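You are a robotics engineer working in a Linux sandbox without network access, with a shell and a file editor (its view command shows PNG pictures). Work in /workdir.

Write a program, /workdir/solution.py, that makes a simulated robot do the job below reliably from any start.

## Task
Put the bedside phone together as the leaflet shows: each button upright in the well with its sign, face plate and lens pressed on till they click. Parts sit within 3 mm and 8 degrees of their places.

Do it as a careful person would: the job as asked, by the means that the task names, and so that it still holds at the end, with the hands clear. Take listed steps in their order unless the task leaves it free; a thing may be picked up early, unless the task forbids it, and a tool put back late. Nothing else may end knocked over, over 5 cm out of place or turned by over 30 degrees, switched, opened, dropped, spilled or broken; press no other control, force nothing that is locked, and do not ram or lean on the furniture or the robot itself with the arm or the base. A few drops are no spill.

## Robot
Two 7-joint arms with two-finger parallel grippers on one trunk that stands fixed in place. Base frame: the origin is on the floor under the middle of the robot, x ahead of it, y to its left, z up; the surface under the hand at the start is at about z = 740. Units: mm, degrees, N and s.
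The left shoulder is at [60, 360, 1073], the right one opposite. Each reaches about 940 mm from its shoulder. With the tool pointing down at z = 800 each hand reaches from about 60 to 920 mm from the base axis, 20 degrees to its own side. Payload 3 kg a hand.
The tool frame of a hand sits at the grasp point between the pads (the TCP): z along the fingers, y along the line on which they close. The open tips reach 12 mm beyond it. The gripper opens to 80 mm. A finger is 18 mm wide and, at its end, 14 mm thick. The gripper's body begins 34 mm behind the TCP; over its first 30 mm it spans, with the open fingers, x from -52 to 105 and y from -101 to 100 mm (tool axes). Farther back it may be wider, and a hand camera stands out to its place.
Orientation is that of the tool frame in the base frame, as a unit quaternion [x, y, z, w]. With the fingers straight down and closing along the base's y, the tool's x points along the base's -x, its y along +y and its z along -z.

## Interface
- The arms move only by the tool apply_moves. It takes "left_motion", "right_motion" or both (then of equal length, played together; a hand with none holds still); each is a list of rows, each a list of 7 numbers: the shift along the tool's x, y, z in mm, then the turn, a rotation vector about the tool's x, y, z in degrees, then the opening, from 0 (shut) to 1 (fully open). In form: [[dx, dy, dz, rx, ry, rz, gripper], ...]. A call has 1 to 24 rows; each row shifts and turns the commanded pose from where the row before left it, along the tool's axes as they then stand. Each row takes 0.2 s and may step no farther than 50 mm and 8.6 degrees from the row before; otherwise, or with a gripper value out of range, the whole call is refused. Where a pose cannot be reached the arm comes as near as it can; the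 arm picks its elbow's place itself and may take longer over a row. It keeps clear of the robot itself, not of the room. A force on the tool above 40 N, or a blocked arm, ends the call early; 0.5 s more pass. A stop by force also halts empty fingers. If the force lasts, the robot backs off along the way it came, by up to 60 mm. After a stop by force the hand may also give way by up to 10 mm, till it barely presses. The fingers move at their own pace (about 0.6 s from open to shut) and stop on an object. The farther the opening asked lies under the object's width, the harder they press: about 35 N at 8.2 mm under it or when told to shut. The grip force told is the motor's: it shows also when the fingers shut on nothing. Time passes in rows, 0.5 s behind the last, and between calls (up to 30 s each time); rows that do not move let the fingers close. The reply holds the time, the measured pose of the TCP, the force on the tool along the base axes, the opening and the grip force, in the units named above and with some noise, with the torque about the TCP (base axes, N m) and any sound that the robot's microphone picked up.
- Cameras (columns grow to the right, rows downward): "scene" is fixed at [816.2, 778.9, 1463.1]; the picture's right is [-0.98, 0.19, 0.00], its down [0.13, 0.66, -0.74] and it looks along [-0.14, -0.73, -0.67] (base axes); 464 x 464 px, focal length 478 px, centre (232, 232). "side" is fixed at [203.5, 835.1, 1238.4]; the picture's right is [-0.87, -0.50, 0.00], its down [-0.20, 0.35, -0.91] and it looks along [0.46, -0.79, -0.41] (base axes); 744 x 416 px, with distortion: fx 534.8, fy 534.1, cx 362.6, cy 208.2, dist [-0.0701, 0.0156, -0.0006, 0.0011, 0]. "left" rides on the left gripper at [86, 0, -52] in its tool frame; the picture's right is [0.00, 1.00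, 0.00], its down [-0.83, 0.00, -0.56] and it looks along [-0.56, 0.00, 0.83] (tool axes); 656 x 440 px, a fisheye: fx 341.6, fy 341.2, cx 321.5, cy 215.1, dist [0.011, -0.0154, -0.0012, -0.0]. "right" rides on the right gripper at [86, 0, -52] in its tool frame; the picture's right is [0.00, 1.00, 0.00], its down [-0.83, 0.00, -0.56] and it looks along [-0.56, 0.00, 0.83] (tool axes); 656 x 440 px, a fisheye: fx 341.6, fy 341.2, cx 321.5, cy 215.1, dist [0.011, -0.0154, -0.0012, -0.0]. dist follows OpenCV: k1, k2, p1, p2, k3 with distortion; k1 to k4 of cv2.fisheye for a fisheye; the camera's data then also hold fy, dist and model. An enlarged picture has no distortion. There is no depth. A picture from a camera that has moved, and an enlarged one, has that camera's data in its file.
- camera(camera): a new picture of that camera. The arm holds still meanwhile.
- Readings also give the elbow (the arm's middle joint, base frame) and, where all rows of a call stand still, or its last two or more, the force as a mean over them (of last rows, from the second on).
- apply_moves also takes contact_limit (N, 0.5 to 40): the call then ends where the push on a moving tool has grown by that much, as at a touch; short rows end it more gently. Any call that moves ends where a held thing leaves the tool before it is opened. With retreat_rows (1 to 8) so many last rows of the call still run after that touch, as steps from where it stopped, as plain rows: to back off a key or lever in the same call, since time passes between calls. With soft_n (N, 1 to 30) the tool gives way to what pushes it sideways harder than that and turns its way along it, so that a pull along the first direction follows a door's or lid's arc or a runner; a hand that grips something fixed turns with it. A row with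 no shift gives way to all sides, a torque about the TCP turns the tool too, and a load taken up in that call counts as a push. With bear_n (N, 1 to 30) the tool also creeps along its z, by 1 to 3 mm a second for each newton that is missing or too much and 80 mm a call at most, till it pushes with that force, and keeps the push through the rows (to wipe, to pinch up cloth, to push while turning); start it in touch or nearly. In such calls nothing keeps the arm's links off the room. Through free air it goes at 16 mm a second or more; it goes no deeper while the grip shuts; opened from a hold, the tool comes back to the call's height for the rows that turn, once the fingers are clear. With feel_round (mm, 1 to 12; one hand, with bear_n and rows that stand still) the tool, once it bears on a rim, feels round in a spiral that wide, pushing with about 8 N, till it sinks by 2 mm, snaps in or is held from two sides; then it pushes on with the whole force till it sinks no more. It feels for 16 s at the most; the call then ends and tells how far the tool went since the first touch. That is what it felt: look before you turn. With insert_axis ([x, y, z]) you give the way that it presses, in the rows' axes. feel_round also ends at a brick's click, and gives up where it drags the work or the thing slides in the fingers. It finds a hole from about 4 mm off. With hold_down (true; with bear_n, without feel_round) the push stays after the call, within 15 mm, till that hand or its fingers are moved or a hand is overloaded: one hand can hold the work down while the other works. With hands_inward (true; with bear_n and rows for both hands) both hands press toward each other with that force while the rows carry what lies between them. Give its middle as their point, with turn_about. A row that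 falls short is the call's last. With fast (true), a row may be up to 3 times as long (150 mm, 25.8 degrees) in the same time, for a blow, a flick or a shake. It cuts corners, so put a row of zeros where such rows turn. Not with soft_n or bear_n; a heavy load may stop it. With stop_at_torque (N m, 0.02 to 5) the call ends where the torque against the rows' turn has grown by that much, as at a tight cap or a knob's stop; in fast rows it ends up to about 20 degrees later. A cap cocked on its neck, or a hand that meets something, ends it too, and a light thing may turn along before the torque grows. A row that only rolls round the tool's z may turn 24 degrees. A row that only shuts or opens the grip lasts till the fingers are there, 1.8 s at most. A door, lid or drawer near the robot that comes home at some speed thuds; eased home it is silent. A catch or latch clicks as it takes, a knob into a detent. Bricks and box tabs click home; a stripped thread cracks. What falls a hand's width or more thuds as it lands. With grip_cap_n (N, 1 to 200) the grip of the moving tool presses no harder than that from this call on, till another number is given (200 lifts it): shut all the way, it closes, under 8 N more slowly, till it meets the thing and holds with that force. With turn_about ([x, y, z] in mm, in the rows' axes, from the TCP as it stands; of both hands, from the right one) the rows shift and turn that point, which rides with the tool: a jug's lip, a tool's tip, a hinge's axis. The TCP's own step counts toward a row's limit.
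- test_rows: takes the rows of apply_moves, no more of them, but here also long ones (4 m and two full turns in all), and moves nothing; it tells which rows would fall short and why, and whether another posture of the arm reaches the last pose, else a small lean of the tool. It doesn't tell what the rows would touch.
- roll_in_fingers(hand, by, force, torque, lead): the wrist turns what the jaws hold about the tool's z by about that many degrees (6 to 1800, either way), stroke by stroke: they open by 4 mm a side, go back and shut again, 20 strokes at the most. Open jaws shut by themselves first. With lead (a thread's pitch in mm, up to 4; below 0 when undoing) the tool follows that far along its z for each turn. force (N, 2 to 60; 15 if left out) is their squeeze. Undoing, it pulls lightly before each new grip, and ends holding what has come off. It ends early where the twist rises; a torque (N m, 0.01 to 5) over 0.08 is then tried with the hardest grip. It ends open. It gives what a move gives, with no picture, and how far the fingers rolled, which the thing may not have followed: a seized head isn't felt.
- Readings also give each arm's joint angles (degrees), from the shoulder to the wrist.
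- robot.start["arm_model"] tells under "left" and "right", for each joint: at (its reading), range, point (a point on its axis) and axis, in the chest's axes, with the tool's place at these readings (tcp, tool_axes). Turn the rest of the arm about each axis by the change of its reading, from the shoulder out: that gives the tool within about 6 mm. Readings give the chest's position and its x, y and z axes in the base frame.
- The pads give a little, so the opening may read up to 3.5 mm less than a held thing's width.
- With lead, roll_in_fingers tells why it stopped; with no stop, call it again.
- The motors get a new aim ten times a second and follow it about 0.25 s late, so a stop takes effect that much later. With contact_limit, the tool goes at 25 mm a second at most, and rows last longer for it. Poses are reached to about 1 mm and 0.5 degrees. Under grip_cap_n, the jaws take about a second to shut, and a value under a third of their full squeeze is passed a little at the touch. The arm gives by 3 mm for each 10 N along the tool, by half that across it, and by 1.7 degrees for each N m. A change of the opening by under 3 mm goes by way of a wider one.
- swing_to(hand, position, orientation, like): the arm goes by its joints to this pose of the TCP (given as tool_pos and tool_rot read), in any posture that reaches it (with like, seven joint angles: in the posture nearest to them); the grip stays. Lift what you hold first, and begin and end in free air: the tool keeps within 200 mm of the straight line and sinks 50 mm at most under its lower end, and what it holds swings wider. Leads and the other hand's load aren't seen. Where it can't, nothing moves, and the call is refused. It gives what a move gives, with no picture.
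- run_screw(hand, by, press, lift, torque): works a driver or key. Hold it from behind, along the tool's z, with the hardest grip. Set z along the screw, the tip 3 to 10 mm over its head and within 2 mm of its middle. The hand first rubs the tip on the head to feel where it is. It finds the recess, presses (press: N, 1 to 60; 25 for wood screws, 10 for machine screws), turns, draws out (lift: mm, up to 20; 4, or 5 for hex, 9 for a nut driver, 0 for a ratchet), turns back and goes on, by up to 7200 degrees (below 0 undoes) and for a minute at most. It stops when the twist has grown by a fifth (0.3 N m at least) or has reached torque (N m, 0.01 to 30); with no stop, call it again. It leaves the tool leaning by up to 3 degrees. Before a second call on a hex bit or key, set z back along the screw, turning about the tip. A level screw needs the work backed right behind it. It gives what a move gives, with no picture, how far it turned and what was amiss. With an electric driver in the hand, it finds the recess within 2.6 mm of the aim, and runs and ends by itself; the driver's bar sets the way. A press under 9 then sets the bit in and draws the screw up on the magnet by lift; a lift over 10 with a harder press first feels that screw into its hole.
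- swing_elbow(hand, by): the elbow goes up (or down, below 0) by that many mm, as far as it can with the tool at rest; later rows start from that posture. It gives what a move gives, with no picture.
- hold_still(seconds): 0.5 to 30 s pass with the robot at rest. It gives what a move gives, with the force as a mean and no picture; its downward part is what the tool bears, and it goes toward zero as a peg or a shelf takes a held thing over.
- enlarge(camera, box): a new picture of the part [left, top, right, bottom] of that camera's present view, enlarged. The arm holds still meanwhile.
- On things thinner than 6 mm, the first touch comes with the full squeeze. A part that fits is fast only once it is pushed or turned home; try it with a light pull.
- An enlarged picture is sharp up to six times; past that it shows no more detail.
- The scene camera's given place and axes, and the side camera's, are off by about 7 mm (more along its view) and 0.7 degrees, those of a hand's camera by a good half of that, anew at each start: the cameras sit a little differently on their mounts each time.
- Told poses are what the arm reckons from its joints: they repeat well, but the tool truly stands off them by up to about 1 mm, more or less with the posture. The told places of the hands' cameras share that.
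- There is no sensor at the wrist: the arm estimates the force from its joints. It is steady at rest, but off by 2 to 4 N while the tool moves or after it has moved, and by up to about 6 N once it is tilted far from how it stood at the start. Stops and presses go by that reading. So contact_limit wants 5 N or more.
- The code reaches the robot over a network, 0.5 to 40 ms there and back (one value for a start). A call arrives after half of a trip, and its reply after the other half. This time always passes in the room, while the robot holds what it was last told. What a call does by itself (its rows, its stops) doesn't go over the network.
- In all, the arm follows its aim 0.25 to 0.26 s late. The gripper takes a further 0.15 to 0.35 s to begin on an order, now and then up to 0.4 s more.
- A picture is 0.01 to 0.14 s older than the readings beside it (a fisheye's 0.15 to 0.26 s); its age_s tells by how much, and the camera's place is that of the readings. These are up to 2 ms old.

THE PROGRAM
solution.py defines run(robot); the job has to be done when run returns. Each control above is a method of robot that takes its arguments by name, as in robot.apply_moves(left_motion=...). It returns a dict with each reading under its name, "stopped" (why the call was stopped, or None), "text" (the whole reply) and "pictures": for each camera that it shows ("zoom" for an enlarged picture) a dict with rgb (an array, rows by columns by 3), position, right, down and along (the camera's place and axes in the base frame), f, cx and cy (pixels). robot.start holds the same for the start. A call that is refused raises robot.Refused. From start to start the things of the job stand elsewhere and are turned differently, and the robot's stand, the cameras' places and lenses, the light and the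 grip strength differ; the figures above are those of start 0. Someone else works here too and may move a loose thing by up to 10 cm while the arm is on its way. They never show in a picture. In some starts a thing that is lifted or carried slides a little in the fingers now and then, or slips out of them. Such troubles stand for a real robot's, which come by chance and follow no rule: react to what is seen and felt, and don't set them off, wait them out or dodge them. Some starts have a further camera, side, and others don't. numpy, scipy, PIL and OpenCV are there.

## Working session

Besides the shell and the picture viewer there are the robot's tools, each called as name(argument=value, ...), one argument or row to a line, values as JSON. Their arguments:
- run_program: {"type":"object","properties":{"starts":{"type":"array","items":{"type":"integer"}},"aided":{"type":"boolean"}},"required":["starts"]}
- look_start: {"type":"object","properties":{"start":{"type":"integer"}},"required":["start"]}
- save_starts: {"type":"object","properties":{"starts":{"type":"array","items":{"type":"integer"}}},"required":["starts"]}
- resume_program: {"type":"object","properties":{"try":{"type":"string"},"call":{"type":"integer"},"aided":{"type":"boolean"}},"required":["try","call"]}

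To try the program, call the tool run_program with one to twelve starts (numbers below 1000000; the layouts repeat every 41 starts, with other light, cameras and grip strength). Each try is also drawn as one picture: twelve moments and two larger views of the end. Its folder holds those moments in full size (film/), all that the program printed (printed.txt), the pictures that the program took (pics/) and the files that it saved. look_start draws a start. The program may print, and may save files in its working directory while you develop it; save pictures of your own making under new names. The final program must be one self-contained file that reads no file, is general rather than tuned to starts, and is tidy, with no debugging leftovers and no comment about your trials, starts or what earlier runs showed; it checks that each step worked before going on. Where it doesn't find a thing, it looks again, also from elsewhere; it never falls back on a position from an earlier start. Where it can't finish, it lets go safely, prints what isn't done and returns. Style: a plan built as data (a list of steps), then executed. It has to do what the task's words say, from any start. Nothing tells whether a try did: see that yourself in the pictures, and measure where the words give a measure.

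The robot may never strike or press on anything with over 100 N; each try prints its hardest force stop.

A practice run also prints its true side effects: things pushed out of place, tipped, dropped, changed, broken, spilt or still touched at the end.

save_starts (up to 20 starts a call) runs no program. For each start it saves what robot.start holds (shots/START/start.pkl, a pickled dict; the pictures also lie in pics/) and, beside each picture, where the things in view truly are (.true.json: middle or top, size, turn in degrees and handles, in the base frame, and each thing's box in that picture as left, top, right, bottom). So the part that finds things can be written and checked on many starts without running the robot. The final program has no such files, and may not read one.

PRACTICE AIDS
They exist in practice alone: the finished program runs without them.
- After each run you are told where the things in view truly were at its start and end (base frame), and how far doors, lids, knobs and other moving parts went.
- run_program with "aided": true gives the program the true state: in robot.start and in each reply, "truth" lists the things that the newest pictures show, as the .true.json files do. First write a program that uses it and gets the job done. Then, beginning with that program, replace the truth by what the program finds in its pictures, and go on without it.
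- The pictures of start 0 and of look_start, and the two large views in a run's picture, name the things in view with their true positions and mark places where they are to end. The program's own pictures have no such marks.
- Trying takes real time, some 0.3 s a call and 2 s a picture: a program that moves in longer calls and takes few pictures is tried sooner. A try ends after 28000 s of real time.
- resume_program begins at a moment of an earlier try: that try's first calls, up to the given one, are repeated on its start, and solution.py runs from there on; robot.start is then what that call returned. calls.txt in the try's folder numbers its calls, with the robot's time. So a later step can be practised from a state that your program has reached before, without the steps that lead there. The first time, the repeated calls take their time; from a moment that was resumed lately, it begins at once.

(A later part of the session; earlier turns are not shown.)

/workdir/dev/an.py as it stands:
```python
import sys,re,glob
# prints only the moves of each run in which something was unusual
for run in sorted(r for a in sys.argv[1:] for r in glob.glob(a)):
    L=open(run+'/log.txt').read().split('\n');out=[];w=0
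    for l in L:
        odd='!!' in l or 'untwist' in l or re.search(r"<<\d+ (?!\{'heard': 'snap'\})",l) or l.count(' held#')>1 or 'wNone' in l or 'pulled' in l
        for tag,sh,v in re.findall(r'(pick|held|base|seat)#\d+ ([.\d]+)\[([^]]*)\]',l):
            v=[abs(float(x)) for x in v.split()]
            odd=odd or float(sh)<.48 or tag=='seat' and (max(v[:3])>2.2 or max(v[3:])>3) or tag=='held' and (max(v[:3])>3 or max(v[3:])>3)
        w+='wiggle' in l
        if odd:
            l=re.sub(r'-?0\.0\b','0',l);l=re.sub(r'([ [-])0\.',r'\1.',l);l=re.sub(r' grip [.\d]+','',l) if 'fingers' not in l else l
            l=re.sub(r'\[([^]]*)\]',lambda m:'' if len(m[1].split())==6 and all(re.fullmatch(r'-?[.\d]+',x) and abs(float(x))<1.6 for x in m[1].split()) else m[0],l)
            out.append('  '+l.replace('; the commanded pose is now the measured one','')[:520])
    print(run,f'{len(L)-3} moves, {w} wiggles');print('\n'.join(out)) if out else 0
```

```bash
cd /workdir; cat src/55_planning.py
```

```text
# ---------------------------------------------------------------- choosing grips

PITCHES = (0, -10, 10, -20, 20, -25, -29, 30, -32, 38, 46, 54)
TILTS = range(-32, 33, 8)
PINCH_DEPTHS = (13, 10.5, 8, 6.5, 5, 4, 3.2, 2.5)
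PAD_MIDDLE = np.array([0, 0, -3.0])
HOVER = 55.0
REGRIP_COST = 1.0
# The handset stays on its side only with its back against a wall of the base.
PROPS = [frame(yaw=yaw) @ frame((-wall - HANDSET.size[2] - 4, along, 0))
         for yaw, wall in zip((0, 90, -90), BASE.size[[0, 1, 1]] / 2) for along in (0, -40, 40)]


@dataclass(eq=False)
class Grip:
    """A way for one arm to hold a part."""

    arm: Arm
    hand: np.ndarray     # the hand's pose in the part's frame
    gape: float          # the opening with which the fingers come
    width: float = None  # the opening at which they hold; None for a rough grip
    risk: float = 0.0

    @property
    def cost(self):
        return 0.5 * (min(lean(self.hand), 60) / 45) ** 2 + 0.1 * self.arm.parked + self.risk

    @property
    def slack(self):
        """The opening with which the fingers leave."""
        return self.width + 8 if self.width else self.gape


def hand_at(point, lowest, yaw, pitch, roll=0):
    """A hand with its pads on the upright through a point and its shut fingertips at a height."""
    hand = frame(point, yaw) @ frame(roll=roll) @ frame(pitch=pitch) @ frame(-PAD_MIDDLE)
    return shifted(hand, z=lowest - bottom(fingers(0), hand))


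def grips_on(kind, arms):
    """All ways to hold an upright part squarely from above."""
    depths = {kind.depth, kind.nip or kind.depth}
    grips = []
    for (yaw, width), flip, pitch, depth in itertools.product(kind.widths.items(), (0, 180), PITCHES, depths):
        hand = hand_at(kind.handle, kind.handle[2] - depth, yaw + flip, pitch)
        risk = 0 if depth == kind.depth else 0.3 if pitch >= -20 else 1.6
        grips += [Grip(arm, hand, width + 12, width, risk) for arm in arms]
    return grips


def scoops_on(kind, arms):
    """Rough grips on an upright part, from any side and with the hand leaning sideways too."""
    for yaw, pitch, roll in itertools.product(range(0, 360, 15), PITCHES, (0, -11, 11, -22, 22)):
        gape = round(np.ptp(carry(frame(yaw=-yaw), kind.shape.corners)[:, 1])) + 10
        hand = hand_at(kind.handle, kind.handle[2] - max(kind.depth, 11.5), yaw, pitch, roll)
        hand = shifted(hand, z=max(-abs(roll) / 4, 3 - bottom(fingers(gape), hand)))
        askew = abs(wrap(yaw, min(kind.period, 90)))
        if gape < FULL_OPENING and carry(hand, ring(18, 0.1, 0, -TIP))[:, 2].min() < kind.handle[2] - 6:
            yield from (Grip(arm, hand, gape, risk=(askew / 30) ** 2 + (roll / 30) ** 2) for arm in arms)


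def grips_across(kind, pose, arms):
    """Rough grips on a part that lies anyhow, closing about along one of its own axes."""
    kind = EARPIECE if kind is RECEIVER and lean(pose) > 60 else kind
    middle = carry(pose, (*kind.handle[:2], kind.shape.middle[2]))
    points = carry(pose, kind.shape.points)
    top = carry(pose, kind.handle)[2] if kind.large else points[:, 2].max()
    lines = [(pose @ frame(yaw=yaw + 90), width) for yaw, width in kind.widths.items()]
    depths = np.multiply(PINCH_DEPTHS, max(1, kind.depth / PINCH_DEPTHS[0]))
    if not kind.large:
        lines += [(pose, kind.shape.size[0]), (pose @ frame(pitch=90), kind.shape.size[2] + 3)]
    for (line, width), sense, depth in itertools.product(lines, (1, -1), depths):
        slope = sense * np.degrees(np.arcsin(np.clip(line[2, 0], -1, 1)))
        point = middle if kind.large else box_of(points[points[:, 2] > top - depth])[0][:3, 3]
        risk = (0.46 * depths[0] / depth) ** 2 + abs(slope) / 15
        for pitch, roll in itertools.product(PITCHES, {0, 6 * round(np.clip(slope / 6, -2, 2))}) if abs(slope) < 40 else ():
            hand = inv(pose) @ hand_at(point, top - depth, heading(line) - 90 * sense, pitch, roll)
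            yield from (Grip(arm, hand, round(width + 12), risk=risk + abs(slope - roll) / 30) for arm in arms)


def rakes_on(kind, arms, way):
    """Open fingers set down behind a bar, so as to draw it one way along the part's x."""
    point = np.subtract(kind.handle, (way * (kind.widths[90] / 2 + 13), 0, 0))
    return [Grip(arm, hand_at(point, kind.handle[2] - kind.depth, yaw, pitch), 44)
            for arm, yaw, pitch in itertools.product(arms, (0, 180), PITCHES)]


def hover_over(hand):
    return hand @ frame((0, 0, HOVER))


def effort(bench, part, grip, place):
    """How awkward a grip on a part is at a place; infinite where it can't be done."""
    arm = grip.arm
    hand = shifted(arm.base @ place @ grip.hand, z=part.kind.drop * is_seat(place))
    cost = max(arm.strain(hand), arm.strain(hover_over(hand)))
    if np.isinf(cost) or arm.side * hand[1, 3] < -220:
        return np.inf
    tips = fingers(round(grip.slack if is_seat(place) else grip.gape))
    if bench.clearance(tips, hand, arm.base, part) < 0.3:
        return np.inf
    room = min(bench.clearance(HAND_BODY, pose, arm.base, part) for pose in (hand, hover_over(hand)))
    if room < 4 or bench.cramped(hand) or bench.cramped(hover_over(hand)):
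        return np.inf
    if part.kind.large and part.shape.distance(inv(grip.hand), np.vstack([HAND_BODY.points, tips.points])).min() < 1.5:
        return np.inf
    near = bench.strangers[norm(bench.strangers - hand[:3, 3], axis=1) < 180]
    apart = min(shape.distance(hand, near).min(initial=6) for shape in (tips, HAND_BODY))
    return cost + 0.5 * max(0, 1 - room / 12) + (6 - apart) / 4


def feasible(bench, part, grips, places):
    """(cost, grip, place) for each grip that can be used at one of the places."""
    costs = ((grip.cost + effort(bench, part, grip, place), grip, place) for grip in grips for place in places)
    return [item for item in costs if item[0] < np.inf]


def cheapest(options):
    return min(options, key=lambda option: option[0], default=(np.inf, None, None))


def free_places(bench, part, avoid=()):
    """A few places on the table, near the base, where a part can be set down and taken again."""
    def room(points):
        gaps = [shape.distance(pose, points) for shape, pose in (*bench.bodies(bench.base, part), *avoid)]
        return np.min([*gaps, KDTree(bench.strangers).query(points)[0]], axis=0)

    radius = part.shape.size[:2].min() / 2
    points = carry(bench.base, grid(315, 705, 15).reshape(-1, 3) - (90, 0, 0))
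    spare = room(points + 2 * UP) - radius
    merit = spare.clip(None, 65) - 0.1 * np.abs(points[:, 1]) - 0.05 * np.abs(points[:, 0] - bench.base[0, 3] + 170)
    chosen = []
    for point in points[[index for index in np.argsort(-merit) if spare[index] > 20]]:
        if len(chosen) < 4 and all(norm(point - other) > 70 for other in chosen):
            chosen += [point] * int(bench.on_table(around(point, max(radius, 30) + 25)))
    poses = [frame(point, yaw) for point in chosen for yaw in range(0, 360, 45)]
    return [inv(bench.base) @ pose for pose in poses
            if room(carry(pose, part.shape.points)).min() > 12 and bench.on_table(span_of(part.shape, pose, 15))]


def choose_move(bench, part, avoid=()):
    """The grip for a part and where to take it: its seat, or a place on the table to take it anew.

    With bodies to avoid it goes to a place on the table that is clear of them.
    """
    here = inv(bench.base) @ part.pose
    grips = grips_on(part.kind, bench.arms)
    picks, puts = feasible(bench, part, grips, [here]), feasible(bench, part, grips, part.seats)
    if avoid and not puts:
        puts = [(grip.cost, grip, None) for grip in grips]
    if not picks:
        picks = sorted(feasible(bench, part, scoops_on(part.kind, bench.arms), [here]), key=lambda pick: pick[0])[:12]
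    moves = [(first + second - grip.cost, grip, seat)
             for first, grip, _ in picks for second, same, seat in puts if same is grip and not avoid]
    if cheapest(moves)[0] > cheapest(picks)[0] + cheapest(puts)[0] + REGRIP_COST:
        for place in free_places(bench, part, avoid):
            stay = functools.cache(functools.partial(effort, bench, part, place=place))
            first, grip, _ = cheapest((cost + stay(grip), grip, place) for cost, grip, _ in picks)
            moves.append((first + min(cost + stay(other) for cost, other, _ in puts) + REGRIP_COST, grip, place))
    cost, grip, place = cheapest(moves)
    if np.isinf(cost):
        raise Setback("no hand can take it there")
    return grip, place


def settings(kind, grip, spots, tilts):
    """(cost, place) of each way to set a gripped part down on a spot at one of some tilts."""
    for tilt, spin in itertools.product(tilts, range(0, 360, min(kind.period, 90))):
        turned = frame(pitch=tilt) @ frame(yaw=spin)
        across, along, up = (turned @ grip.hand)[2, :3]
        square = not tilt % 180 or abs(tilt) > 45 or abs((turned @ grip.hand)[1, 1]) > 0.9
        if square and abs(along) < 0.5 and min(PITCHES) - 3 < -np.degrees(np.arctan2(across, up)) < max(PITCHES) + 3:
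            turned = resting(kind.shape, turned, 1.5 if tilt else 0.3)
            yield from ((abs(wrap(tilt, 90)) / 12, spot @ turned) for spot in spots)


def rightings(bench, part, here, spots, tilts):
    """(cost, grip, place) of ways to take a fallen part and set it down at one of some tilts, the likeliest first."""
    grips = {grip: list(settings(part.kind, grip, spots, tilts)) for grip in grips_across(part.kind, here, bench.arms)}
    picks = feasible(bench, part, filter(grips.get, grips), [here])
    moves = [(first + second, grip, place) for first, grip, _ in picks for second, place in grips[grip]]
    for cost, grip, place in sorted(moves, key=lambda move: move[0]):
        if (cost := cost + effort(bench, part, grip, place)) < np.inf:
            yield cost, grip, place


def choose_righting(bench, part):
    """The grip for a fallen part and where to set it down: upright if that can be, else so that it can be next."""
    def options(place, spots, tilts):
        return itertools.islice(rightings(bench, part, place, spots, tilts), 24)

    def sequel(place):
        onward = on_side if lean(place) > 150 else (free, upright)
        return min(50, cheapest(options(shifted(place, z=-1.5), *onward))[0])

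    here, free = inv(bench.base) @ part.pose, free_places(bench, part)
    upright = [tilt for tilt in TILTS if abs(tilt) < np.degrees(np.arctan2(*part.shape.size[::2])) - 9]
    on_side = (PROPS, (95, 105)) if part.kind is RECEIVER else (free, (-part.kind.side, part.kind.side))
    _, grip, place = cheapest(options(here, free, upright))
    for halfway in () if part.kind is SHEET else (on_side, (free, (180,))):
        if grip is None:
            _, grip, place = cheapest((cost + sequel(place), grip, place) for cost, grip, place in options(here, *halfway))
    if grip is None:
        part.lose(part.pose)
        raise Setback("no hand can pick it up")
    return grip, place
```

```bash
cd /workdir; cat src/60_hands.py src/90_plan.py; cat dev/w_log.py dev/t1.py dev/mk
```

```text
# ---------------------------------------------------------------- handling parts

# How a part may sit in the fingers (as gripped, sunk or swung): its freedom, the doubt in that, and slides to try.
HOLDS = [((1.5, 1, 1.5, 1, 2, 1), 0.0, [(0, y, z, 0, 0, 0) for y in (-1.5, 0, 1.5) for z in (-1.5, 0, 1.5)]),
         ((1.5, 1, 4, 1, 2, 1), 0.06, [(0, y, z, 0, 0, 0) for y in (-1.5, 0, 1.5) for z in (-3, -4.5, -6, -7.5)]),
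         ((3, 1, 4, 4, 10, 1), 0.1, [(0, 0, z, roll, pitch, 0) for z in (1, -2, -5)
                                     for roll, pitch in ((0, -8), (0, 8), (0, -16), (0, 16), (-5, 0), (5, 0))])]
NEARLY_STILL = (3, 3, 0.7, 0.2, 0.2, 0.7)
STILL = (0.4, 0.4, 0.3, 0.1, 0.1, 0.15)


def holding(arm):
    return arm.grip == 0 and arm.opening > 6


def let_go(arm, opening):
    arm.set_grip(opening)
    arm.move((shifted(arm.aim, z=10), 4), (hover_over(shifted(arm.aim, z=10)), 15))


def approach(bench, part, grip):
    """Takes the open fingers over a part and has a last look at it. Returns the pose for the hand."""
    arm, pose = grip.arm, part.pose
    if bench.stands(pose):
        pose = frame((*pose[:2, 3], arm.base[2, 3]), heading(pose))
    arm.grip = grip.gape
    bench.travel(arm, hover_over(pose @ grip.hand))
    view, screens = arm.close_up(span_of(part.shape, pose, 22)), bench.screens(arm, part)
    found = best(search(view, part.shape, [swivelled(pose, turn) for turn in (-3, -1.5, 0, 1.5, 3)], 8, 1, 2, screens))
    share = found.share and fit(view, part.shape, found.pose, LOOSE, 1.5, screens).share
    LOG("pick", part, arm, view, (found.pose, share) if share else None, part.pose)
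    least = (0.36 if norm((found.pose - pose)[:2, 3]) < 4 else 0.55) - 0.06 * part.kind.large
    if share < least or name_of(view, part.kind, found.pose)[0] not in (part.name, None):
        raise Setback("it isn't where it was")
    part.pose = found.pose
    return part.pose @ grip.hand


def descend(arm, hand):
    """Lowers the open fingers from over a pose."""
    if arm.move((hand @ frame((0, 0, 28)), 12), rest=1) or arm.move((hand, 4.5), contact_limit=10):
        raise Setback("the fingers met something on their way down")


def grasp(grip, hand):
    """Shuts the fingers on a thing. Returns its pose in the hand."""
    arm = grip.arm
    descend(arm, hand)
    arm.set_grip(0)
    LOG("grip", arm.opening)
    if not holding(arm) or grip.width and abs(arm.opening - grip.width) > 4:
        raise Setback("the fingers didn't get it")
    return nudge(step_of(inv(arm.pose) @ hand) * (1, 0, 1, 0, 1, 0)) @ inv(grip.hand)


def pose_in_hand(view, part, grip, held):
    """The pose of a held part: as it was gripped, unless the view shows that it has sunk or swung."""
    arm, expected = grip.arm, grip.arm.pose @ held
    pivot = frame(part.kind.handle - UP * part.kind.depth / 2, heading(grip.hand))
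    fits = [(fit(view, part.shape, expected @ pivot @ nudge(slide) @ inv(pivot), freedom, 1.5 + 10 * doubt,
                 [arm.screen], expected, pivot), doubt) for freedom, doubt, slides in HOLDS for slide in slides]
    (pose, share), _ = max(fits, key=lambda item: item[0].share - item[1])
    LOG("held", part, arm, view, (pose, share), expected)
    if share < 0.4 or not holding(arm):
        raise Setback("it has slipped in the fingers")
    return pose


def sight(bench, part, grip, held, place):
    """Looks at a held part over a place. Returns its pose in the hand and the pose of that place."""
    arm, base = grip.arm, grip.arm.base
    view = arm.close_up(np.vstack([span_of(part.shape, arm.pose @ held, 8),
                                   carry(base @ place, ring(*part.shape.size[:2] + 80, 30, 10))]))
    pose = pose_in_hand(view, part, grip, held)
    if is_seat(place):
        screens = [arm.screen] + [(*body, 1.5) for body in [(part.shape, pose), *bench.loose(part)]]
        starts = search(view, bench.phone, [base @ frame(yaw=turn) for turn in (-1, 0, 1)], 5, 0.7, 2, screens)
        base, share = best(fit(view, bench.phone, start, NEARLY_STILL, 1.5, screens) for start, _ in [(base, 0), *starts])
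        base = fit(view, BASE, base, STILL, 1.0, [(part.shape, pose, 1.5), *bench.screens(arm, part)], pivot=place).pose
        LOG("base", part, arm, view, (base, share), arm.base, place)
        if share < (0.28 if norm((base @ place - arm.base @ place)[:2, 3]) < 2 else 0.36):
            raise Setback("the base isn't where it was")
        bench.follow_base(arm, base, place)
    return inv(arm.pose) @ pose, base @ place


def lower(arm, hand, entry, short):
    """Lowers a hand to a height over a pose, circling a little where the part catches. Returns whether it went in."""
    if arm.move((shifted(hand, z=entry + 8), 5), (shifted(hand, z=entry + 2.5), 5.5), contact_limit=12):
        LOG("early", (arm.pose - hand)[:3, 3])
        return not entry and (arm.pose - hand)[2, 3] < 8
    arm.move((shifted(hand, z=entry + 1.5), 1.5), (shifted(hand, z=short), 1.2), contact_limit=12)
    LOG("down", short, (arm.pose - hand)[:3, 3])
    for radius in (1.0, 2.0) if entry else ():
        height = (arm.pose - hand)[2, 3]
        if height > max(short + 0.8, entry - 2.5) and holding(arm) and not arm.clicked:
            z = max(short, height - 2)
            circle = [shifted(hand, *radius * unit(point)[:2], z) for point in ring(2, 2, 1, 0)]
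            arm.move(*((pose, 3) for pose in circle), (shifted(hand, z=z), 3), rest=1)
            arm.move((shifted(hand, z=short), 1.2), contact_limit=12)
            LOG("wiggle", (arm.pose - hand)[:3, 3])
    return arm.clicked or (arm.pose - hand)[2, 3] < max(entry - 1.5, short + 0.8, 3)


def put(bench, part, grip, held, place):
    """Takes a held part to a place and lowers it as far as the fingers have room."""
    arm, entry = grip.arm, part.kind.entry * is_seat(place)
    rise = max(entry + 10, DECK + 17 - place[2, 3]) if entry else 25
    for _ in range(2):
        bench.travel(arm, shifted(arm.base @ place, z=rise) @ inv(held), carry(held, part.shape.corners))
        held, goal = sight(bench, part, grip, held, place) if grip.width else (held, arm.base @ place)
        tips, hand, base = fingers(round(grip.slack)), goal @ inv(held), goal @ inv(place)
        least = part.kind.drop if entry and part.kind is SHEET else 0
        short = next(z for z in itertools.count(least, 0.25) if bench.clearance(tips, shifted(hand, z=z), base, part) > 0.6)
        arrived = lower(arm, hand, entry, short)
        if not holding(arm):
            raise Setback("it slipped out of the fingers")
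        if arrived:
            return
        if not entry:
            bench.unnamed.append((part.shape, goal))
            break
    raise Setback("something is in its way")


def give_back(bench, part, grip):
    """Frees a hand after a setback: what it still holds goes back where it was taken."""
    arm, hand = grip.arm, part.pose @ grip.hand
    if holding(arm) and norm((arm.pose - hand)[:3, 3]) > 10:
        with contextlib.suppress(Setback):
            bench.travel(arm, shifted(hand, z=20), carry(inv(grip.hand), part.shape.corners))
            arm.move((hand, 2), contact_limit=6)
    part.lose(*(pose @ inv(grip.hand) for pose in (arm.trail[-8:] if arm.grip == 0 else [hand])))
    let_go(arm, max(arm.opening + 4 * holding(arm), grip.slack))


def transfer(bench, part, grip, place):
    """Moves a part from where it lies to a place."""
    LOG("move", part.name, grip, place)
    for arm in bench.arms:
        arm.clicked = False
    try:
        put(bench, part, grip, grasp(grip, approach(bench, part, grip)), place)
    except Setback:
        give_back(bench, part, grip)
        raise
    let_go(grip.arm, grip.slack)
    part.lose(bench.base @ place)
    if grip.width:
        bench.check_place(grip.arm, part, place)


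def make_room(bench, shape, start, goal):
    """Moves aside the loose parts that stand in the way of a thing that is to slide from a start to a goal."""
    for part in bench.parts.values():
        if part.pose is not None and not part.seated and part.shape is not shape:
            before, after = (shape.distance(pose, carry(part.pose, part.shape.points)).min() for pose in (start, goal))
            if after < min(15, before - 2):
                transfer(bench, part, *choose_move(bench, part, [(shape, goal)]))


def rake_in(bench, part):
    """Draws the face plate nearer, with open fingers behind its bar, till a hand can take it."""
    here, way = inv(bench.base) @ part.pose, -np.sign(part.pose[0, 0])
    grips = grips_on(part.kind, bench.arms)
    pull = next((pull for pull in range(30, 120, 10)
                 if feasible(bench, part, grips, [here @ frame((way * (pull - 25), 0, 0))])), 120)
    slide = way * pull * part.pose[:3, 0]
    make_room(bench, part.shape, part.pose, shifted(part.pose, *slide))
    _, grip, _ = cheapest(feasible(bench, part, rakes_on(part.kind, bench.arms, way), [here]))
    if grip is None:
        raise Setback("no hand gets at it")
    LOG("move", part.name, grip, here)
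    try:
        arm, hand = grip.arm, approach(bench, part, grip)
        descend(arm, hand)
        arm.move((shifted(hand, *slide), 4), contact_limit=15)
        LOG("pulled", (arm.pose - hand)[:3, 3])
        back = shifted(arm.aim, *-2 * unit(slide))
        arm.move((back, 2), (hover_over(back), 8))
    finally:
        part.lose(shifted(part.pose, *slide))


def seat_part(bench, name):
    """Brings a part into its seat, by way of places on the table where that is needed."""
    part = bench.parts[name]
    for _ in range(7):
        bench.find(part)
        if part.seated:
            return
        if not bench.stands(part.pose):
            transfer(bench, part, *choose_righting(bench, part))
        elif part.kind is SHEET and not feasible(bench, part, grips_on(SHEET, bench.arms), [inv(bench.base) @ part.pose]):
            rake_in(bench, part)
        else:
            transfer(bench, part, *choose_move(bench, part))
    raise Setback("no hand can take it to its place")


def confirm(bench, *names):
    """Looks whether parts still sit in their places, and seats again those that don't."""
    for name in names:
        part = bench.parts[name]
        if part.seated:
            part.lose(bench.base @ frame(part.seat))
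        seat_part(bench, name)


def press_home(bench, name):
    """Presses on a part with shut fingers till it clicks, unless it has clicked already."""
    if any(arm.clicked for arm in bench.arms):
        return
    part = bench.parts[name]
    _, grip, seat = cheapest(feasible(bench, part, grips_on(part.kind, bench.arms), part.seats))
    if grip is None:
        raise Setback("no hand reaches it")
    arm, tips = grip.arm, carry(grip.hand, fingers(0).corners)
    tip = tips[tips[:, 2] < tips[:, 2].min() + 0.5].mean(0)
    hand = arm.base @ seat @ shifted(grip.hand, *(part.kind.handle - tip))
    arm.grip = 0
    bench.travel(arm, shifted(hand, z=12))
    for force in (18, 30):
        if not arm.clicked:
            arm.move((shifted(hand, z=4), 2), rest=1)
            arm.move((shifted(hand, z=-12), 0.75), rest=1, contact_limit=force)
            LOG("press", (arm.pose - hand)[:3, 3])
            arm.move((shifted(hand, z=12), 4))
    arm.move((hover_over(hand), 15))
    if not arm.clicked:
        raise Setback("it didn't click")


FRONT_WALL = Kind(BASE, 360, (-93.25, -8, DECK), 6, {90: 19.5}, 0)
PULLS = (0, 25, 35, 45)


def draw_base_near(bench):
    """Where a seat is out of both arms' reach, draws the base nearer by its front wall."""
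    def reached(part, pull):
        seat = shifted(frame(part.seat), x=3 - pull)
        return any(effort(bench, part, grip, seat) < np.inf for grip in grips_on(part.kind, bench.arms))

    pull = next((pull for pull in PULLS if all(reached(part, pull) for part in bench.parts.values())), PULLS[-1])
    LOG("pull", pull)
    if not pull:
        return
    for part in bench.missing():
        bench.find(part)
    make_room(bench, BASE, bench.base, shifted(bench.base, x=-pull))
    grip = min((grip for grip in grips_on(FRONT_WALL, bench.arms) if lean(grip.hand) < 1),
               key=lambda grip: grip.arm.strain(bench.base @ grip.hand))
    arm, hand = grip.arm, grip.arm.base @ grip.hand
    arm.grip = grip.width + 5
    bench.travel(arm, hover_over(hand))
    try:
        grasp(grip, hand)
        arm.move((shifted(hand, x=-pull), 3), contact_limit=30)
        LOG("pulled", (arm.pose - hand)[:3, 3])
        bench.follow_base(arm, arm.pose @ inv(grip.hand))
    finally:
        let_go(arm, grip.width + 5)
    bench.check_base()


# ---------------------------------------------------------------- the plan

def clear_hands(bench):
    for arm in bench.arms:
        bench.park(arm)


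PLAN = [
    ("find the base", Bench.find_base),
    ("calibrate the left camera", Bench.calibrate, "left"),
    ("calibrate the right camera", Bench.calibrate, "right"),
    ("find the leaflet", Bench.find_leaflet),
    ("find the parts", Bench.survey),
    ("note what else is on the table", Bench.note_strangers),
    ("bring the base within reach", draw_base_near),
    *((f"put button {sign} in its well", seat_part, sign) for sign in WELLS),
    ("check the buttons", confirm, *WELLS),
    ("lay the face plate on", seat_part, "face plate"),
    ("press the face plate till it clicks", press_home, "face plate"),
    ("set the lens on", seat_part, "lens"),
    ("press the lens till it clicks", press_home, "lens"),
    ("put the sounder in", seat_part, "sounder"),
    ("put the plunger in", seat_part, "plunger"),
    ("check the sounder and the plunger", confirm, "sounder", "plunger"),
    ("lay the handset in its cradle", seat_part, "handset"),
    ("check the finished phone", confirm, "face plate", "lens", "handset"),
]
ATTEMPTS = 4


def attempt(bench, title, action, *arguments):
    """Does one step of the plan, again after a setback. Returns whether it worked."""
    for count in range(ATTEMPTS):
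        try:
            if count and all(arm.base is not None for arm in bench.arms):
                bench.check_base()
            action(bench, *arguments)
            return True
        except Setback as setback:
            LOG("!!", str(setback))
            print(f"{title}: {setback}")
            if "wasn't found" in str(setback): break
    return False


def run(robot):
    bench = Bench(robot)
    for title, *_ in itertools.dropwhile(lambda step: attempt(bench, *step), PLAN):
        print("not done:", title)
    with contextlib.suppress(Setback):
        clear_hands(bench)
import pickle,time,os
_P=[];_L=[None]
def _f(a,n=1): return '['+' '.join(f'{x:.{n}f}' for x in np.ravel(a))+']'
def _pic(v): return dict(rgb=v.rgb.astype(np.uint8),f=v.told_focal[0],fy=v.told_focal[1],cx=v.centre[0],cy=v.centre[1],position=v.told[:3,3],right=v.told[:3,0],down=v.told[:3,1],along=v.told[:3,2],dist=v.fisheye,model=None if v.fisheye is None else 'fisheye')
def _say(s):
    with open('log.txt','a') as f: f.write(s)
_N=[0]
def LOG(tag,*a):
    if tag in('pick','held','seat','base'):
        part,arm,view,found,exp=a[:5]
        if found is None: return _say(f' {tag}:none')
        T=a[5] if tag=='base' else np.eye(4)
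        _P.append((tag,part.name,_pic(view) if view is not _L[-1] else None,arm.mount,found[0],arm.pose,arm.opening,exp))
        _L[-1]=view
        _say(f' {tag}#{len(_P)-1} {found[1]:.2f}{_f(step_of(inv(exp@T)@found[0]@T))}')
    elif tag=='fallen':
        part,views,arm,pose,share,poses=a
        _P.append((tag,part.name,[_pic(v) for v in views],arm.mount,pose,poses[0],[n for n,p in _B[0].parts.items() if p.seated],arm.base))
        _say(f' fallen#{len(_P)-1} {share:.2f}'+(f'{_f(carry(inv(arm.base)@pose,part.shape.middle),0)} lean {lean(pose):.0f}' if share else ''))
    elif tag=='note': _say(f' n:{a[0]}{a[1]:.2f}'.replace('0.','.'))
    elif tag=='move':
        e=Rotation.from_matrix((a[2]@a[1].hand)[:3,:3]).as_euler('ZYX',degrees=True)
        _say(f'\n{a[0]} @{_N[0]} {a[1].arm.name[0]} {_f(e[:2],0)} w{a[1].width}'+('' if a[2][2,3]>5 else f' STAGE{_f(a[2][:2,3],0)}'))
    else: _say(f' {tag} '+' '.join(_f(x) if isinstance(x,np.ndarray) else f'{x:.2f}' if isinstance(x,float) else str(x) for x in a))
_J=[]
class _Spy:
    def __init__(s,r): s.r=r;s.start=r.start;s.Refused=r.Refused
    def __getattr__(s,k):
        def call(**kw):
            _N[0]+=1;out=getattr(s.r,k)(**kw)
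            _J.append((_N[0],k,{x:out[x] for x in out if x not in('pictures','text')}))
            extra={x:out[x] for x in out if x not in s.start and out[x] and not any(w in x for w in('mean','allow','stops so far','stopped in'))}
            if extra: _say(f' <<{_N[0]} {extra}>>')
            if out.get('stopped') and 'as much as was asked' not in out['stopped']: _say(f' <<{_N[0]} {out["stopped"][:130]}>>')
            return out
        return call
_run,_Bench0=run,Bench;_B=[]
class Bench(_Bench0):
    def __init__(s,r): _Bench0.__init__(s,r);_B.append(s)
def run(robot):
    try: _run(_Spy(robot))
    finally:
        b=_B[0];_say(f'\nend @{_N[0]}\n')
        pickle.dump((_P,{a.name:(a.mount,a.base) for a in b.arms},{n:(p.pose,p.seated) for n,p in b.parts.items()},b.leaflet),open("log.pkl","wb"));np.save("strangers.npy",b.strangers)
        pickle.dump(_J,open('calls.pkl','wb'))
#!/bin/bash
cd /workdir; cat src/*.py dev/w_log.py dev/t1.py > solution.py; python -c "import ast;ast.parse(open('solution.py').read())" && python -m pyflakes solution.py 2>/dev/null | head
```

```bash
cd /workdir; cat src/37_spotting.py src/38_reading.py
```

```text
WOOD = np.array([200.0, 163.0, 112.0])
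HUES = {"red": 2, "orange": 27, "yellow": 45, "green": 130, "blue": 218}


def paints_of(colours):
    """The name of the paint of each colour in a table."""
    hue, saturation, _ = cv2.split(cv2.cvtColor(colours.astype(np.float32), cv2.COLOR_RGB2HSV))
    nearest = np.abs(wrap(hue[..., None] - list(HUES.values()))).argmin(-1)
    return np.where(saturation > 0.36, np.array(list(HUES))[nearest], "grey")


def peaks(values, least, window):
    """The cells of a map's peaks, the highest first."""
    cells = np.argwhere((values > least) & (values == ndimage.maximum_filter(values, window)))
    return sorted(map(tuple, cells), key=lambda cell: -values[cell])


def smooth_over(values, known, spread):
    """The known cells of a map, blurred and spread over the others."""
    weights = np.where(known, 1, 1e-4).astype(np.float32)
    values = np.where(known[..., None], values, np.median(values[known], axis=0)) * weights[..., None]
    return cv2.GaussianBlur(values, (0, 0), spread) / cv2.GaussianBlur(weights, (0, 0), spread)[..., None]


class TableMap:
    """A view laid out as a map: where the table is bare, and which paint covers it elsewhere."""

    PITCH, HEIGHT = 1.5, 12.0

    def __init__(self, view, middle, radius, screens):
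        self.points = grid(2 * radius, 2 * radius, self.PITCH, self.HEIGHT) + middle
        self.eye, self.ground = view.eye, view.slide(self.points, middle[2])
        self.seen = view.shows(self.points)
        for shape, pose, margin in screens:
            self.seen &= ~shape.hides(pose, self.ground.reshape(-1, 3), self.eye, margin).reshape(self.seen.shape)
        colours = cv2.GaussianBlur(view.colours(self.points), (0, 0), 0.8)
        logs, warmth = np.log(colours + 8), (colours[..., 0] - colours[..., 2]) * self.seen
        change = logs - np.median(logs[warmth >= np.percentile(warmth, 85)], axis=0)
        self.shade, green, blue = np.moveaxis(change, 2, 0)
        tinted = self.seen & (self.shade - green < 0.12)
        wood = tinted & (np.abs(self.shade - blue) < 0.22)
        for spread in (30, 15):
            change = logs - smooth_over(logs, wood & tinted, spread)
            red, green, blue = np.moveaxis(change, 2, 0)
            pale = blue - red > 0.15
            warm = ndimage.binary_closing((red - green > 0.3) | (red - blue + red.clip(None, 0.15) > 0.35))
            wood = ~ndimage.binary_dilation(pale | warm, iterations=2)
        covered = pale | warm | ~self.seen
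        self.bare = self.seen & wood
        self.table = ndimage.binary_fill_holes(self.bare & (self.shade > -0.9))
        self.things = self.seen & covered & ~ndimage.grey_opening(covered, 47, mode="constant", cval=1)
        self.paints = paints_of(np.exp(change) * WOOD)
        self.paints[pale & ~warm] = "grey"
        self.pale = self.seen & pale

    def marks(self, layer, points):
        """Which points lie on cells that are set in one of the map's layers."""
        cells = np.round((self.points[0, 0] - points)[:, :2] / self.PITCH).astype(int)
        return np.pad(layer, (0, 1))[tuple(cells.clip(-1, len(layer)).T)]

    def strangers(self, bodies):
        """Points on the things that are none of the bodies."""
        cells = ndimage.binary_opening(self.things & self.pale, iterations=3)[::3, ::3]
        points, ground = self.points[::3, ::3][cells], self.ground[::3, ::3][cells]
        return points[~np.any([shape.hides(pose, ground, self.eye, 8) for shape, pose in bodies], axis=0)]

    def spots(self):
        """(point, radius, length of its patch) for each place where a small part may lie."""
        patches, _ = ndimage.label(ndimage.binary_opening(self.things, iterations=2))
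        found = []
        for paint in np.unique(self.paints[self.things]):
            depth = ndimage.distance_transform_edt((patches > 0) & (self.paints == paint)) * self.PITCH
            depth = ndimage.gaussian_filter(depth, 1.5) * (patches > 0)
            while depth.max() > 3:
                cell = np.unravel_index(depth.argmax(), depth.shape)
                box, length, _ = box_of(self.points[patches == patches[cell]])
                found.append((box[:3, 3] if length < 48 else self.points[cell], depth.max(), length))
                depth[(norm(self.points - self.points[cell], axis=2) < 21) | (patches == patches[cell]) & (length < 48)] = 0
        return found

    def slabs(self, shape, dark):
        """Rough poses of pale or dark rectangles of a large part's size that stand out from what is round them."""
        feature = (self.shade / -1.5).clip(0, 1) * (self.seen & ~self.bare) if dark else self.things & self.pale
        feature = cv2.blur(feature.astype(np.float32), (3, 3))[::3, ::3]
        patch, yaws = grid(238.5, 238.5, 3 * self.PITCH), range(0, 180, 6)
        scores = []
        for yaw in yaws:
            beyond = (np.abs(carry(frame(yaw=-yaw), patch)) - shape.size / 2)[..., :2].max(-1)
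            inside, margin = beyond < -3, (beyond > 0) & (beyond < 12)
            scores.append(cv2.filter2D(feature, -1, inside / inside.sum() - margin / margin.sum(),
                                       borderType=cv2.BORDER_CONSTANT))
        return [frame(self.points[::3, ::3][cell], yaws[np.argmax(scores, axis=0)[cell]])
                for cell in peaks(np.max(scores, axis=0), 0.25, 25)[:2]]


def spots_on_base(view, base, paint, bodies):
    """Points over the base that show a paint or, for grey, something small and pale that is none of the bodies."""
    deck = carry(base, grid(*BASE.size[:2] - 4, 1.5, DECK))
    colours = view.colours(deck)
    light = colours.max(-1) / np.percentile(view.rgb.max(-1), 90)
    if paint == "grey":
        for shape, pose in bodies:
            light[shape.hides(pose, deck.reshape(-1, 3), view.eye, 1.0).reshape(light.shape)] = 0
        light = ndimage.white_tophat(light, 29)
    density = ndimage.gaussian_filter(ndimage.grey_opening(light * (paints_of(colours) == paint), 4), 5)
    return [view.slide(deck[cell], base[2, 3] + DECK + 12) for cell in peaks(density, 0.1, 15)[:2]]


SIGNS = "123456789*0#"
SIGN_PITCH = 0.6
SIGN_ART = """
.................. .................. .................. .................. .................. ..................
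.................. ......+####....... ......+####....... .........###...... .....#######...... .......####+......
.................. .....+######...... .....+######...... ........+###...... .....###++++...... ......######......
.......++++....... .....##+..##+..... .....##+..##+..... .......+####...... .....##........... .....+##..+#......
......+###+....... .....++...##+..... ..........##+..... .......##+##...... .....##........... .....##+..........
.....#####+....... .........+##+..... .........+##...... ......+#+.##...... .....######+...... .....##++#+.......
.....#+.##+....... .........###...... .......+###....... .....+#+..##...... .....#######+..... .....#######......
........##+....... .......+###....... ........++##...... .....##...##...... .....++...###..... .....##+..###.....
........##+....... ......+##+........ ..........+#+..... ....+##+++##+..... ..........+##..... .....##...+##.....
........##+....... .....+##+......... .....++...+##..... ....+########+.... .....++...+##..... .....##+..+##.....
........##+....... .....###.......... .....##+..+#+..... .........+##...... ....+##+.+##+..... .....+##..##+.....
........##+....... ....+########..... .....+######...... ..........##...... .....#######...... ......######......
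........##+....... ....+#######+..... .......++++....... ..........#+...... ......+###+....... .......+##+.......
........##+....... .................. .................. .................. .................. ..................
.....+++###++..... .......++....+.... .................. .....+............ ....+............. ..................
....+########+.... ...+#..#+#+.#+++.. ...+++.++...#+.... ....#+++++.++++... ....++++.#.++..... ..#..#+#+.+.#+++..
.....+++++++++.... ...+++.#+#.++..... ...+..++++..#..... ...++.+++#+#+++... .....++##..++..... ..#++#+##.+++..#..
.................. ..+##+.#.++++..... ...+..+++...#++... ...++.+#+#.++++... .....++#++.++..... ..++++++.##++..#..
.................. ..+..++#+++.++#... ...+++.++++.+..... ....++++++.++++... ...#++++.#++#++... ..++++.+.+#.++++..
.................. .................. .................. .................. .................. ..................
.................. .................. .................. .................. .................. ..................
.....#######+..... ......+####+...... ......+###+....... .................. ......+####....... ..................
.....########..... .....+##+###...... .....+######...... .................. ......######...... ..................
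..........##+..... .....##+..##+..... .....##+..##+..... .........+........ .....##+..##+..... .......++...#.....
.........+##...... .....##+..##+..... .....##...##+..... ........+#........ .....##...+#+..... .......#+..+#.....
.........##....... .....+##++##...... .....##...###..... ........+#........ .....##...+##..... .......#...##.....
........##+....... ......+####+...... .....##+.+###..... ....+...+#...++... .....##...+##..... ......+#+..#+.....
........##........ .....+##++##+..... .....+#######..... ...+##..+#..##+... .....##...+##..... ....+#########....
.......##+........ .....##...+##..... .......++.+#+..... .....##+##+##+.... .....##...+##..... .....+##+++#+.....
.......##+........ .....##...+##..... ..........##+..... ......+####+...... .....##+..##+..... ......#+..+#......
......+##......... .....##+..###..... .....##+.+##...... .......####+...... .....+##.+##...... ......#...#+......
......+##......... .....+######...... .....+#####+...... .....+######+..... ......#####+...... ....+##+++##+.....
......+##......... .......+#++....... ......+###+....... ...+##+.+#.+##+... .......+##+....... ....#########+....
.................. .................. .................. ...++...+#...++... .................. .....#+..+#.......
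.................. ...+++............ .................. ........+#........ .................. .....#+..+#.......
..#+++++++++++++.. ...+#+++.++++.+... +.#++++++.++++++#+ ........+#........ +#+#.#++++#+++#+#. .....#...#+.......
..#+++..+#+#.+++.. ....+.++.++.+.+... #+#++..#+..##..++. ........++........ #..++#++++#+++#.++ .....+...+........
..+..+++++.+.+++.. ....+.++.++.+++... +#+##.+#+..++..+.. .................. ++.++#++.++..+#+#. ..................
.......#.......... ....+..+++..+#.... +#.++.+.++.++.+#++ .................. .+++.+...+#++++.+. ..................
.................. .................. .................. .................. .................. ..................
"""
SIGN_INK = np.array([[".+#".index(dot) for dot in word] for word in SIGN_ART.split()],
                    np.float32).reshape(2, 20, 6, 18).swapaxes(1, 2).reshape(12, 20, 18)


def read_sign(view, pose):
    """The sign on a key, or None if it isn't clear, and the key's pose turned so that the sign is upright."""
    face = view.colours(carry(pose, grid(13.2, 12.0, SIGN_PITCH / 3, KEY.handle[2]))).mean(-1)
    face = cv2.GaussianBlur(-face, (0, 0), 0.8)
    scores = []
    for sign, ink in zip(SIGNS, SIGN_INK):
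        ink = cv2.resize(ink, None, fx=3, fy=3)
        scores.append(max((cv2.matchTemplate(face, np.rot90(ink, turn // 90), cv2.TM_CCOEFF_NORMED).max(), sign, turn)
                          for turn in (0, 180)))
    (second, *_), (first, sign, turn) = sorted(scores)[-2:]
    clear = first > 0.7 and 1 - first < 0.75 * (1 - second)
    return (sign, pose @ frame(yaw=turn)) if clear else (None, pose)


def paint_shares(view, shape, pose):
    """For each paint, how much of a part it covers."""
    points = np.stack([shape.middle + scale * (shape.points[::3] - shape.middle) for scale in (0.5, 0.7, 0.85)])
    colours = view.colours(carry(pose, points))
    paints = np.where(colours.max(-1) > 0.4 * np.median(view.rgb[::8, ::8].max(-1)), paints_of(colours), "grey")
    return {paint: np.mean(paints == paint) for paint in HUES}


def name_of(view, kind, pose):
    """Which part a fitted shape is, or None if that isn't clear, and its pose."""
    shares = paint_shares(view, kind.shape, pose)
    if kind is KEY:
        paint = max(("red", "green", "blue"), key=shares.get)
        return (paint, pose) if shares[paint] > 0.3 else read_sign(view, pose)
    if kind in (CAP, PEG) and shares["orange"] + shares["yellow"] < 0.25:
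        return None, pose
    return {CAP: "lens", PEG: "plunger", DISC: "sounder", SHEET: "face plate", RECEIVER: "handset"}[kind], pose


def small_part_at(view, point, table, screens):
    """The kind of small part that best fits what stands on the table at a point, and that fit."""
    fits = {}
    for kind in (KEY, CAP, DISC, PEG):
        poses = [frame((*point[:2], table), yaw) for yaw in np.arange(0, kind.period, 7.5)]
        fits[kind] = best(search(view, kind.shape, poses, 12, screens=screens))
        if fits[KEY].share > 0.6:
            break
    return max(fits.items(), key=lambda item: item[1].share)


def large_part_at(view, shape, rough, screens):
    """The fits of a large part near a rough pose, one for each way round."""
    freedom = (50, 50, 2, 12, 2, 50) if 45 < lean(rough) < 160 else FLAT
    ends = ([swivelled(rough @ frame(yaw=end), turn) for turn in range(-12, 13, 3)] for end in (0, 180))
    return [best(search(view, shape, poses, 24, 2, 1, screens, freedom)) for poses in ends]


TUMBLED = (20, 20, 10, 30, 30, 30)


def tumbles(kind, point):
    """Poses of a part with its middle at a point, turned every way."""
    return [frame(point, yaw, tilt) @ frame(yaw=spin) @ frame(-kind.shape.middle)
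            for tilt in range(0, 181, 18) for spin in range(0, kind.period, 15)
            for yaw in np.linspace(0, 360, max(1, round(22 * np.sin(np.radians(tilt)))), endpoint=False)]


def lying_at(first, second, kind, point, table, screens):
    """The fit to two views of a part that lies on its side or its head on the table, about under a point."""
    poses = [frame(point, yaw, tilt) @ frame(yaw=spin) @ frame(-kind.shape.middle)
             for tilt, spin in ((kind.side, 0), (kind.side, 90), (180, 0)) for yaw in range(0, 360, 8)]
    poses = [resting(kind.shape, pose, table) for pose in poses]
    return best(fit(first, kind.shape, pose, FLAT, 2.0, screens, others=[second])
                for pose, _ in search(first, kind.shape, poses, 15, 1.0, 20, screens))


def tipped_at(first, second, point, base, screens):
    """The fit to two views of a key that has tipped over in the well nearest to a point."""
    well = min((base @ frame((*well, DECK + 4)) for well in WELLS.values()), key=lambda well: norm(well[:3, 3] - point))
    poses = [well @ frame(yaw=side) @ frame((shift, 0, 0), 0, tilt) @ frame(yaw=-side) @ frame(-BUTTON.middle)
             for side in range(0, 360, 90) for shift in (1, 2, 3) for tilt in (40, 52)]
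    return best(fit(first, BUTTON, pose, TUMBLED, 2.0, screens, others=[second]) for pose in poses)


def landings(part, table):
    """Poses in which a large part may have come down under its trail: on the base, or leaning on something."""
    return [frame((*pose[:2, 3], table + DECK), heading(pose) + turn, pitch, roll)
            for pose in part.trail for turn in range(-12, 13, 4) for pitch in (-12, 0, 12) for roll in (-20, 0, 20)]


def locate(first, second, shape, poses, radius, screens):
    """Fits to two views of a shape that may lie anyhow, at about the height of the poses."""
    def agreement(pose):
        scan = EdgeScan(second, shape, pose, 2.0, screens)
        return scan.count and scan.match(pose, 0.8)[1].mean()

    fits = []
    rough = search(first, shape, poses, radius, 2.0, 40, screens, TUMBLED)
    for pose, _ in sorted(rough, key=lambda found: -found.share)[:12]:
        ray = unit(carry(pose, shape.middle) - first.eye)
        pose = max((shifted(pose, *depth * ray) for depth in range(-24, 25, 2)), key=agreement)
        fits.append(fit(first, shape, pose, TUMBLED, 2.0, screens, others=[second]))
    return fits


def buried(shape, place):
    """Whether a shape would reach into the table or the body of the base."""
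    points = carry(place, shape.points)
    room = np.maximum(BASE.distance(np.eye(4), points), -HOLLOWS.distance(np.eye(4), points))
    return min(room.min(), points[:, 2].min()) < -3.5
```

```bash
cd /workdir; python dev/vv.py 037_128:100 037_128:100r; cat dev/h1.py dev/lib.py dev/vv.py; python dev/an.py runs/037_start134; grep -n "force" runs/037_start134/log.txt | cut -c1-600
```

```text
from lib import *
b,P=bench_of('runs/033_start33');arm=b.arms[0];table=arm.base[2,3]
ims=[]
e=P[95];views=[View(p,e[3]) for p in e[2]]
for v in views:
    chart=TableMap(v,np.r_[e[5][:2,3],table],250,[(BASE,arm.base,3)])
    rough=chart.slabs(HANDSET,True)[0];rough=frame((*v.slide(rough[:3,3],table+20)[:2],table),heading(rough))
    res=[]
    for roll in (0,180,90,-90,113,-113):
      for end in (0,180):
        poses=[rough@frame(yaw=end+t,roll=roll)@frame(-HANDSET.middle) for t in range(-12,13,3)]
        poses=[shifted(p,z=table+3*(roll==0)-bottom(HANDSET,p)) for p in poses]
        f=best(search(v,HANDSET,poses,24,2,1));res.append(f);print(roll,end,round(f.share,2),end=' | ')
    print(show(best(res).pose))
    ims+=[draw(v,[],gam=.4),draw(v,[(HANDSET,best(res).pose)],gam=.4)]
sheet([cv2.resize(i,(700,int(700*i.shape[0]/i.shape[1]))) for i in ims],2,'pics/a.png')
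import sys,glob,pickle,json,os
sys.path.insert(0,'/workdir/dev')
from util import sheet,load,C0
for f in sorted(glob.glob('/workdir/src/*.py')): exec(compile(open(f).read(),f,'exec'))
np.set_printoptions(suppress=True,linewidth=170,precision=2)
def draw(view,items,screens=(),gam=.55,flip=True,up=1):
    im=(255*(view.rgb/255.)**gam).astype(np.uint8)
    if up>1: im=cv2.resize(im,None,fx=up,fy=up,interpolation=cv2.INTER_CUBIC)
    for k,(shape,pose) in enumerate(items):
        p,_=shape.outline(pose,view,screens)
        for u,v in (view.project(carry(pose,p))+.5)*up-.5: cv2.circle(im,(int(u*16),int(v*16)),12,[(255,0,255),(0,255,0),(255,255,0)][k%3],-1,cv2.LINE_AA,4)
    return im[::-1,::-1] if flip else im
def show(p): return np.r_[p[:3,3],Rotation.from_matrix(p[:3,:3]).as_euler('ZYX',degrees=True)].round(2)
NAMES=dict(zip('one two three four five six seven eight nine star zero hash'.split(),'123456789*0#'))
def truth(s):
    T={}
    for f in glob.glob(f'/workdir/shots/{s}/**/*.true.json',recursive=True):
        j=json.load(open(f));j=j if isinstance(j,list) else j['things']
        for t in j:
            w=t['name'].split()[0];T[NAMES.get(w,w)]=t
    return T
RUNS=[(s,f'runs/007_start{s}/log.pkl') for s in (2,10,14,15)]+[(s,f'runs/008_start{s}/log2.pkl') for s in (1,5,9,12,19)]
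def LOG(*a): pass
class Fake:
    start=pickle.load(open('/workdir/shots/1/start.pkl','rb'))
def bench_of(run):
    P,cal,parts,lf=pickle.load(open(run+'/log.pkl','rb'));b=Bench(Fake());b.leaflet=lf
    for a in b.arms: a.mount,a.base=cal[a.name];b.base=a.base
    for k,(p,s) in parts.items(): b.parts[k].pose,b.parts[k].seated=p,s
    return b,P
from lib import *
# usage: vv.py run:idx[r] ...
parts=kit();ims=[];lab=[]
for a in sys.argv[1:]:
    run,a=a.split(':');P=pickle.load(open('runs/'+run.replace('_','_start')+'/log.pkl','rb'))[0]
    i=int(a.rstrip('r'));tag,name,pic,m,pose,hand,op,exp=P[i]
    j=i
    while P[j][2] is None: j-=1
    for pic in (P[j][2] if tag=='fallen' else [P[j][2]]):
        v=View(pic,m);sh=BASE if tag=='base' else parts[name].shape
        ims.append(cv2.resize(draw(v,[] if a[-1]=='r' or pose is None else [(sh,pose)],[] if tag=='fallen' else [(fingers(round(op)),hand,1)],gam=.6),(520,480),interpolation=cv2.INTER_AREA));lab.append(f'{run} {i} {tag} {name}')
sheet(ims,min(3,len(ims)),'pics/a.png',lab)
runs/037_start134 23 moves, 2 wiggles
  blue @79 r [90 -10] w15 pick#4 .35[-4.9 -8.8 0 0 0 -4.9] !! it isn't where it was rebase .71 n:blue.63
  5 @183 r [-174 -28] wNone STAGE[-165 -300] pick#33 .79 <<189 stopped in row 1 (right hand): the force on the tool passed its limit at 40 N (the readings are from after the stop); the commande>> <<190 stopped in row 3 (right hand): the held thing left the tool>> !! stopped in row 3 (right hand): the held thing left the tool rebase .60 n:5.62
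  5 @199 r [-173 -31] wNone STAGE[-165 -300] pick#34 .75 down 0 [-.1 0 .1] n:5.67
  lens @351 l [180 10] w37.8 pick#82 .88 held#83 .88 base#84 .47 <<361 {'heard': 'snap'}>> down 0 [-.5 .6 .3] seat#85 .84
11:5 @183 r [-174 -28] wNone STAGE[-165 -300] pick#33 0.79[0.1 0.5 0.0 0.0 0.0 0.5] <<189 stopped in row 1 (right hand): the force on the tool passed its limit at 40 N (the readings are from after the stop); the commande>> grip 14.20 <<190 stopped in row 3 (right hand): the held thing left the tool; the commanded pose is now the measured one>> !! stopped in row 3 (right hand): the held thing left the tool; the commanded pose is now the measured one rebase 0.60 n:5.62
```

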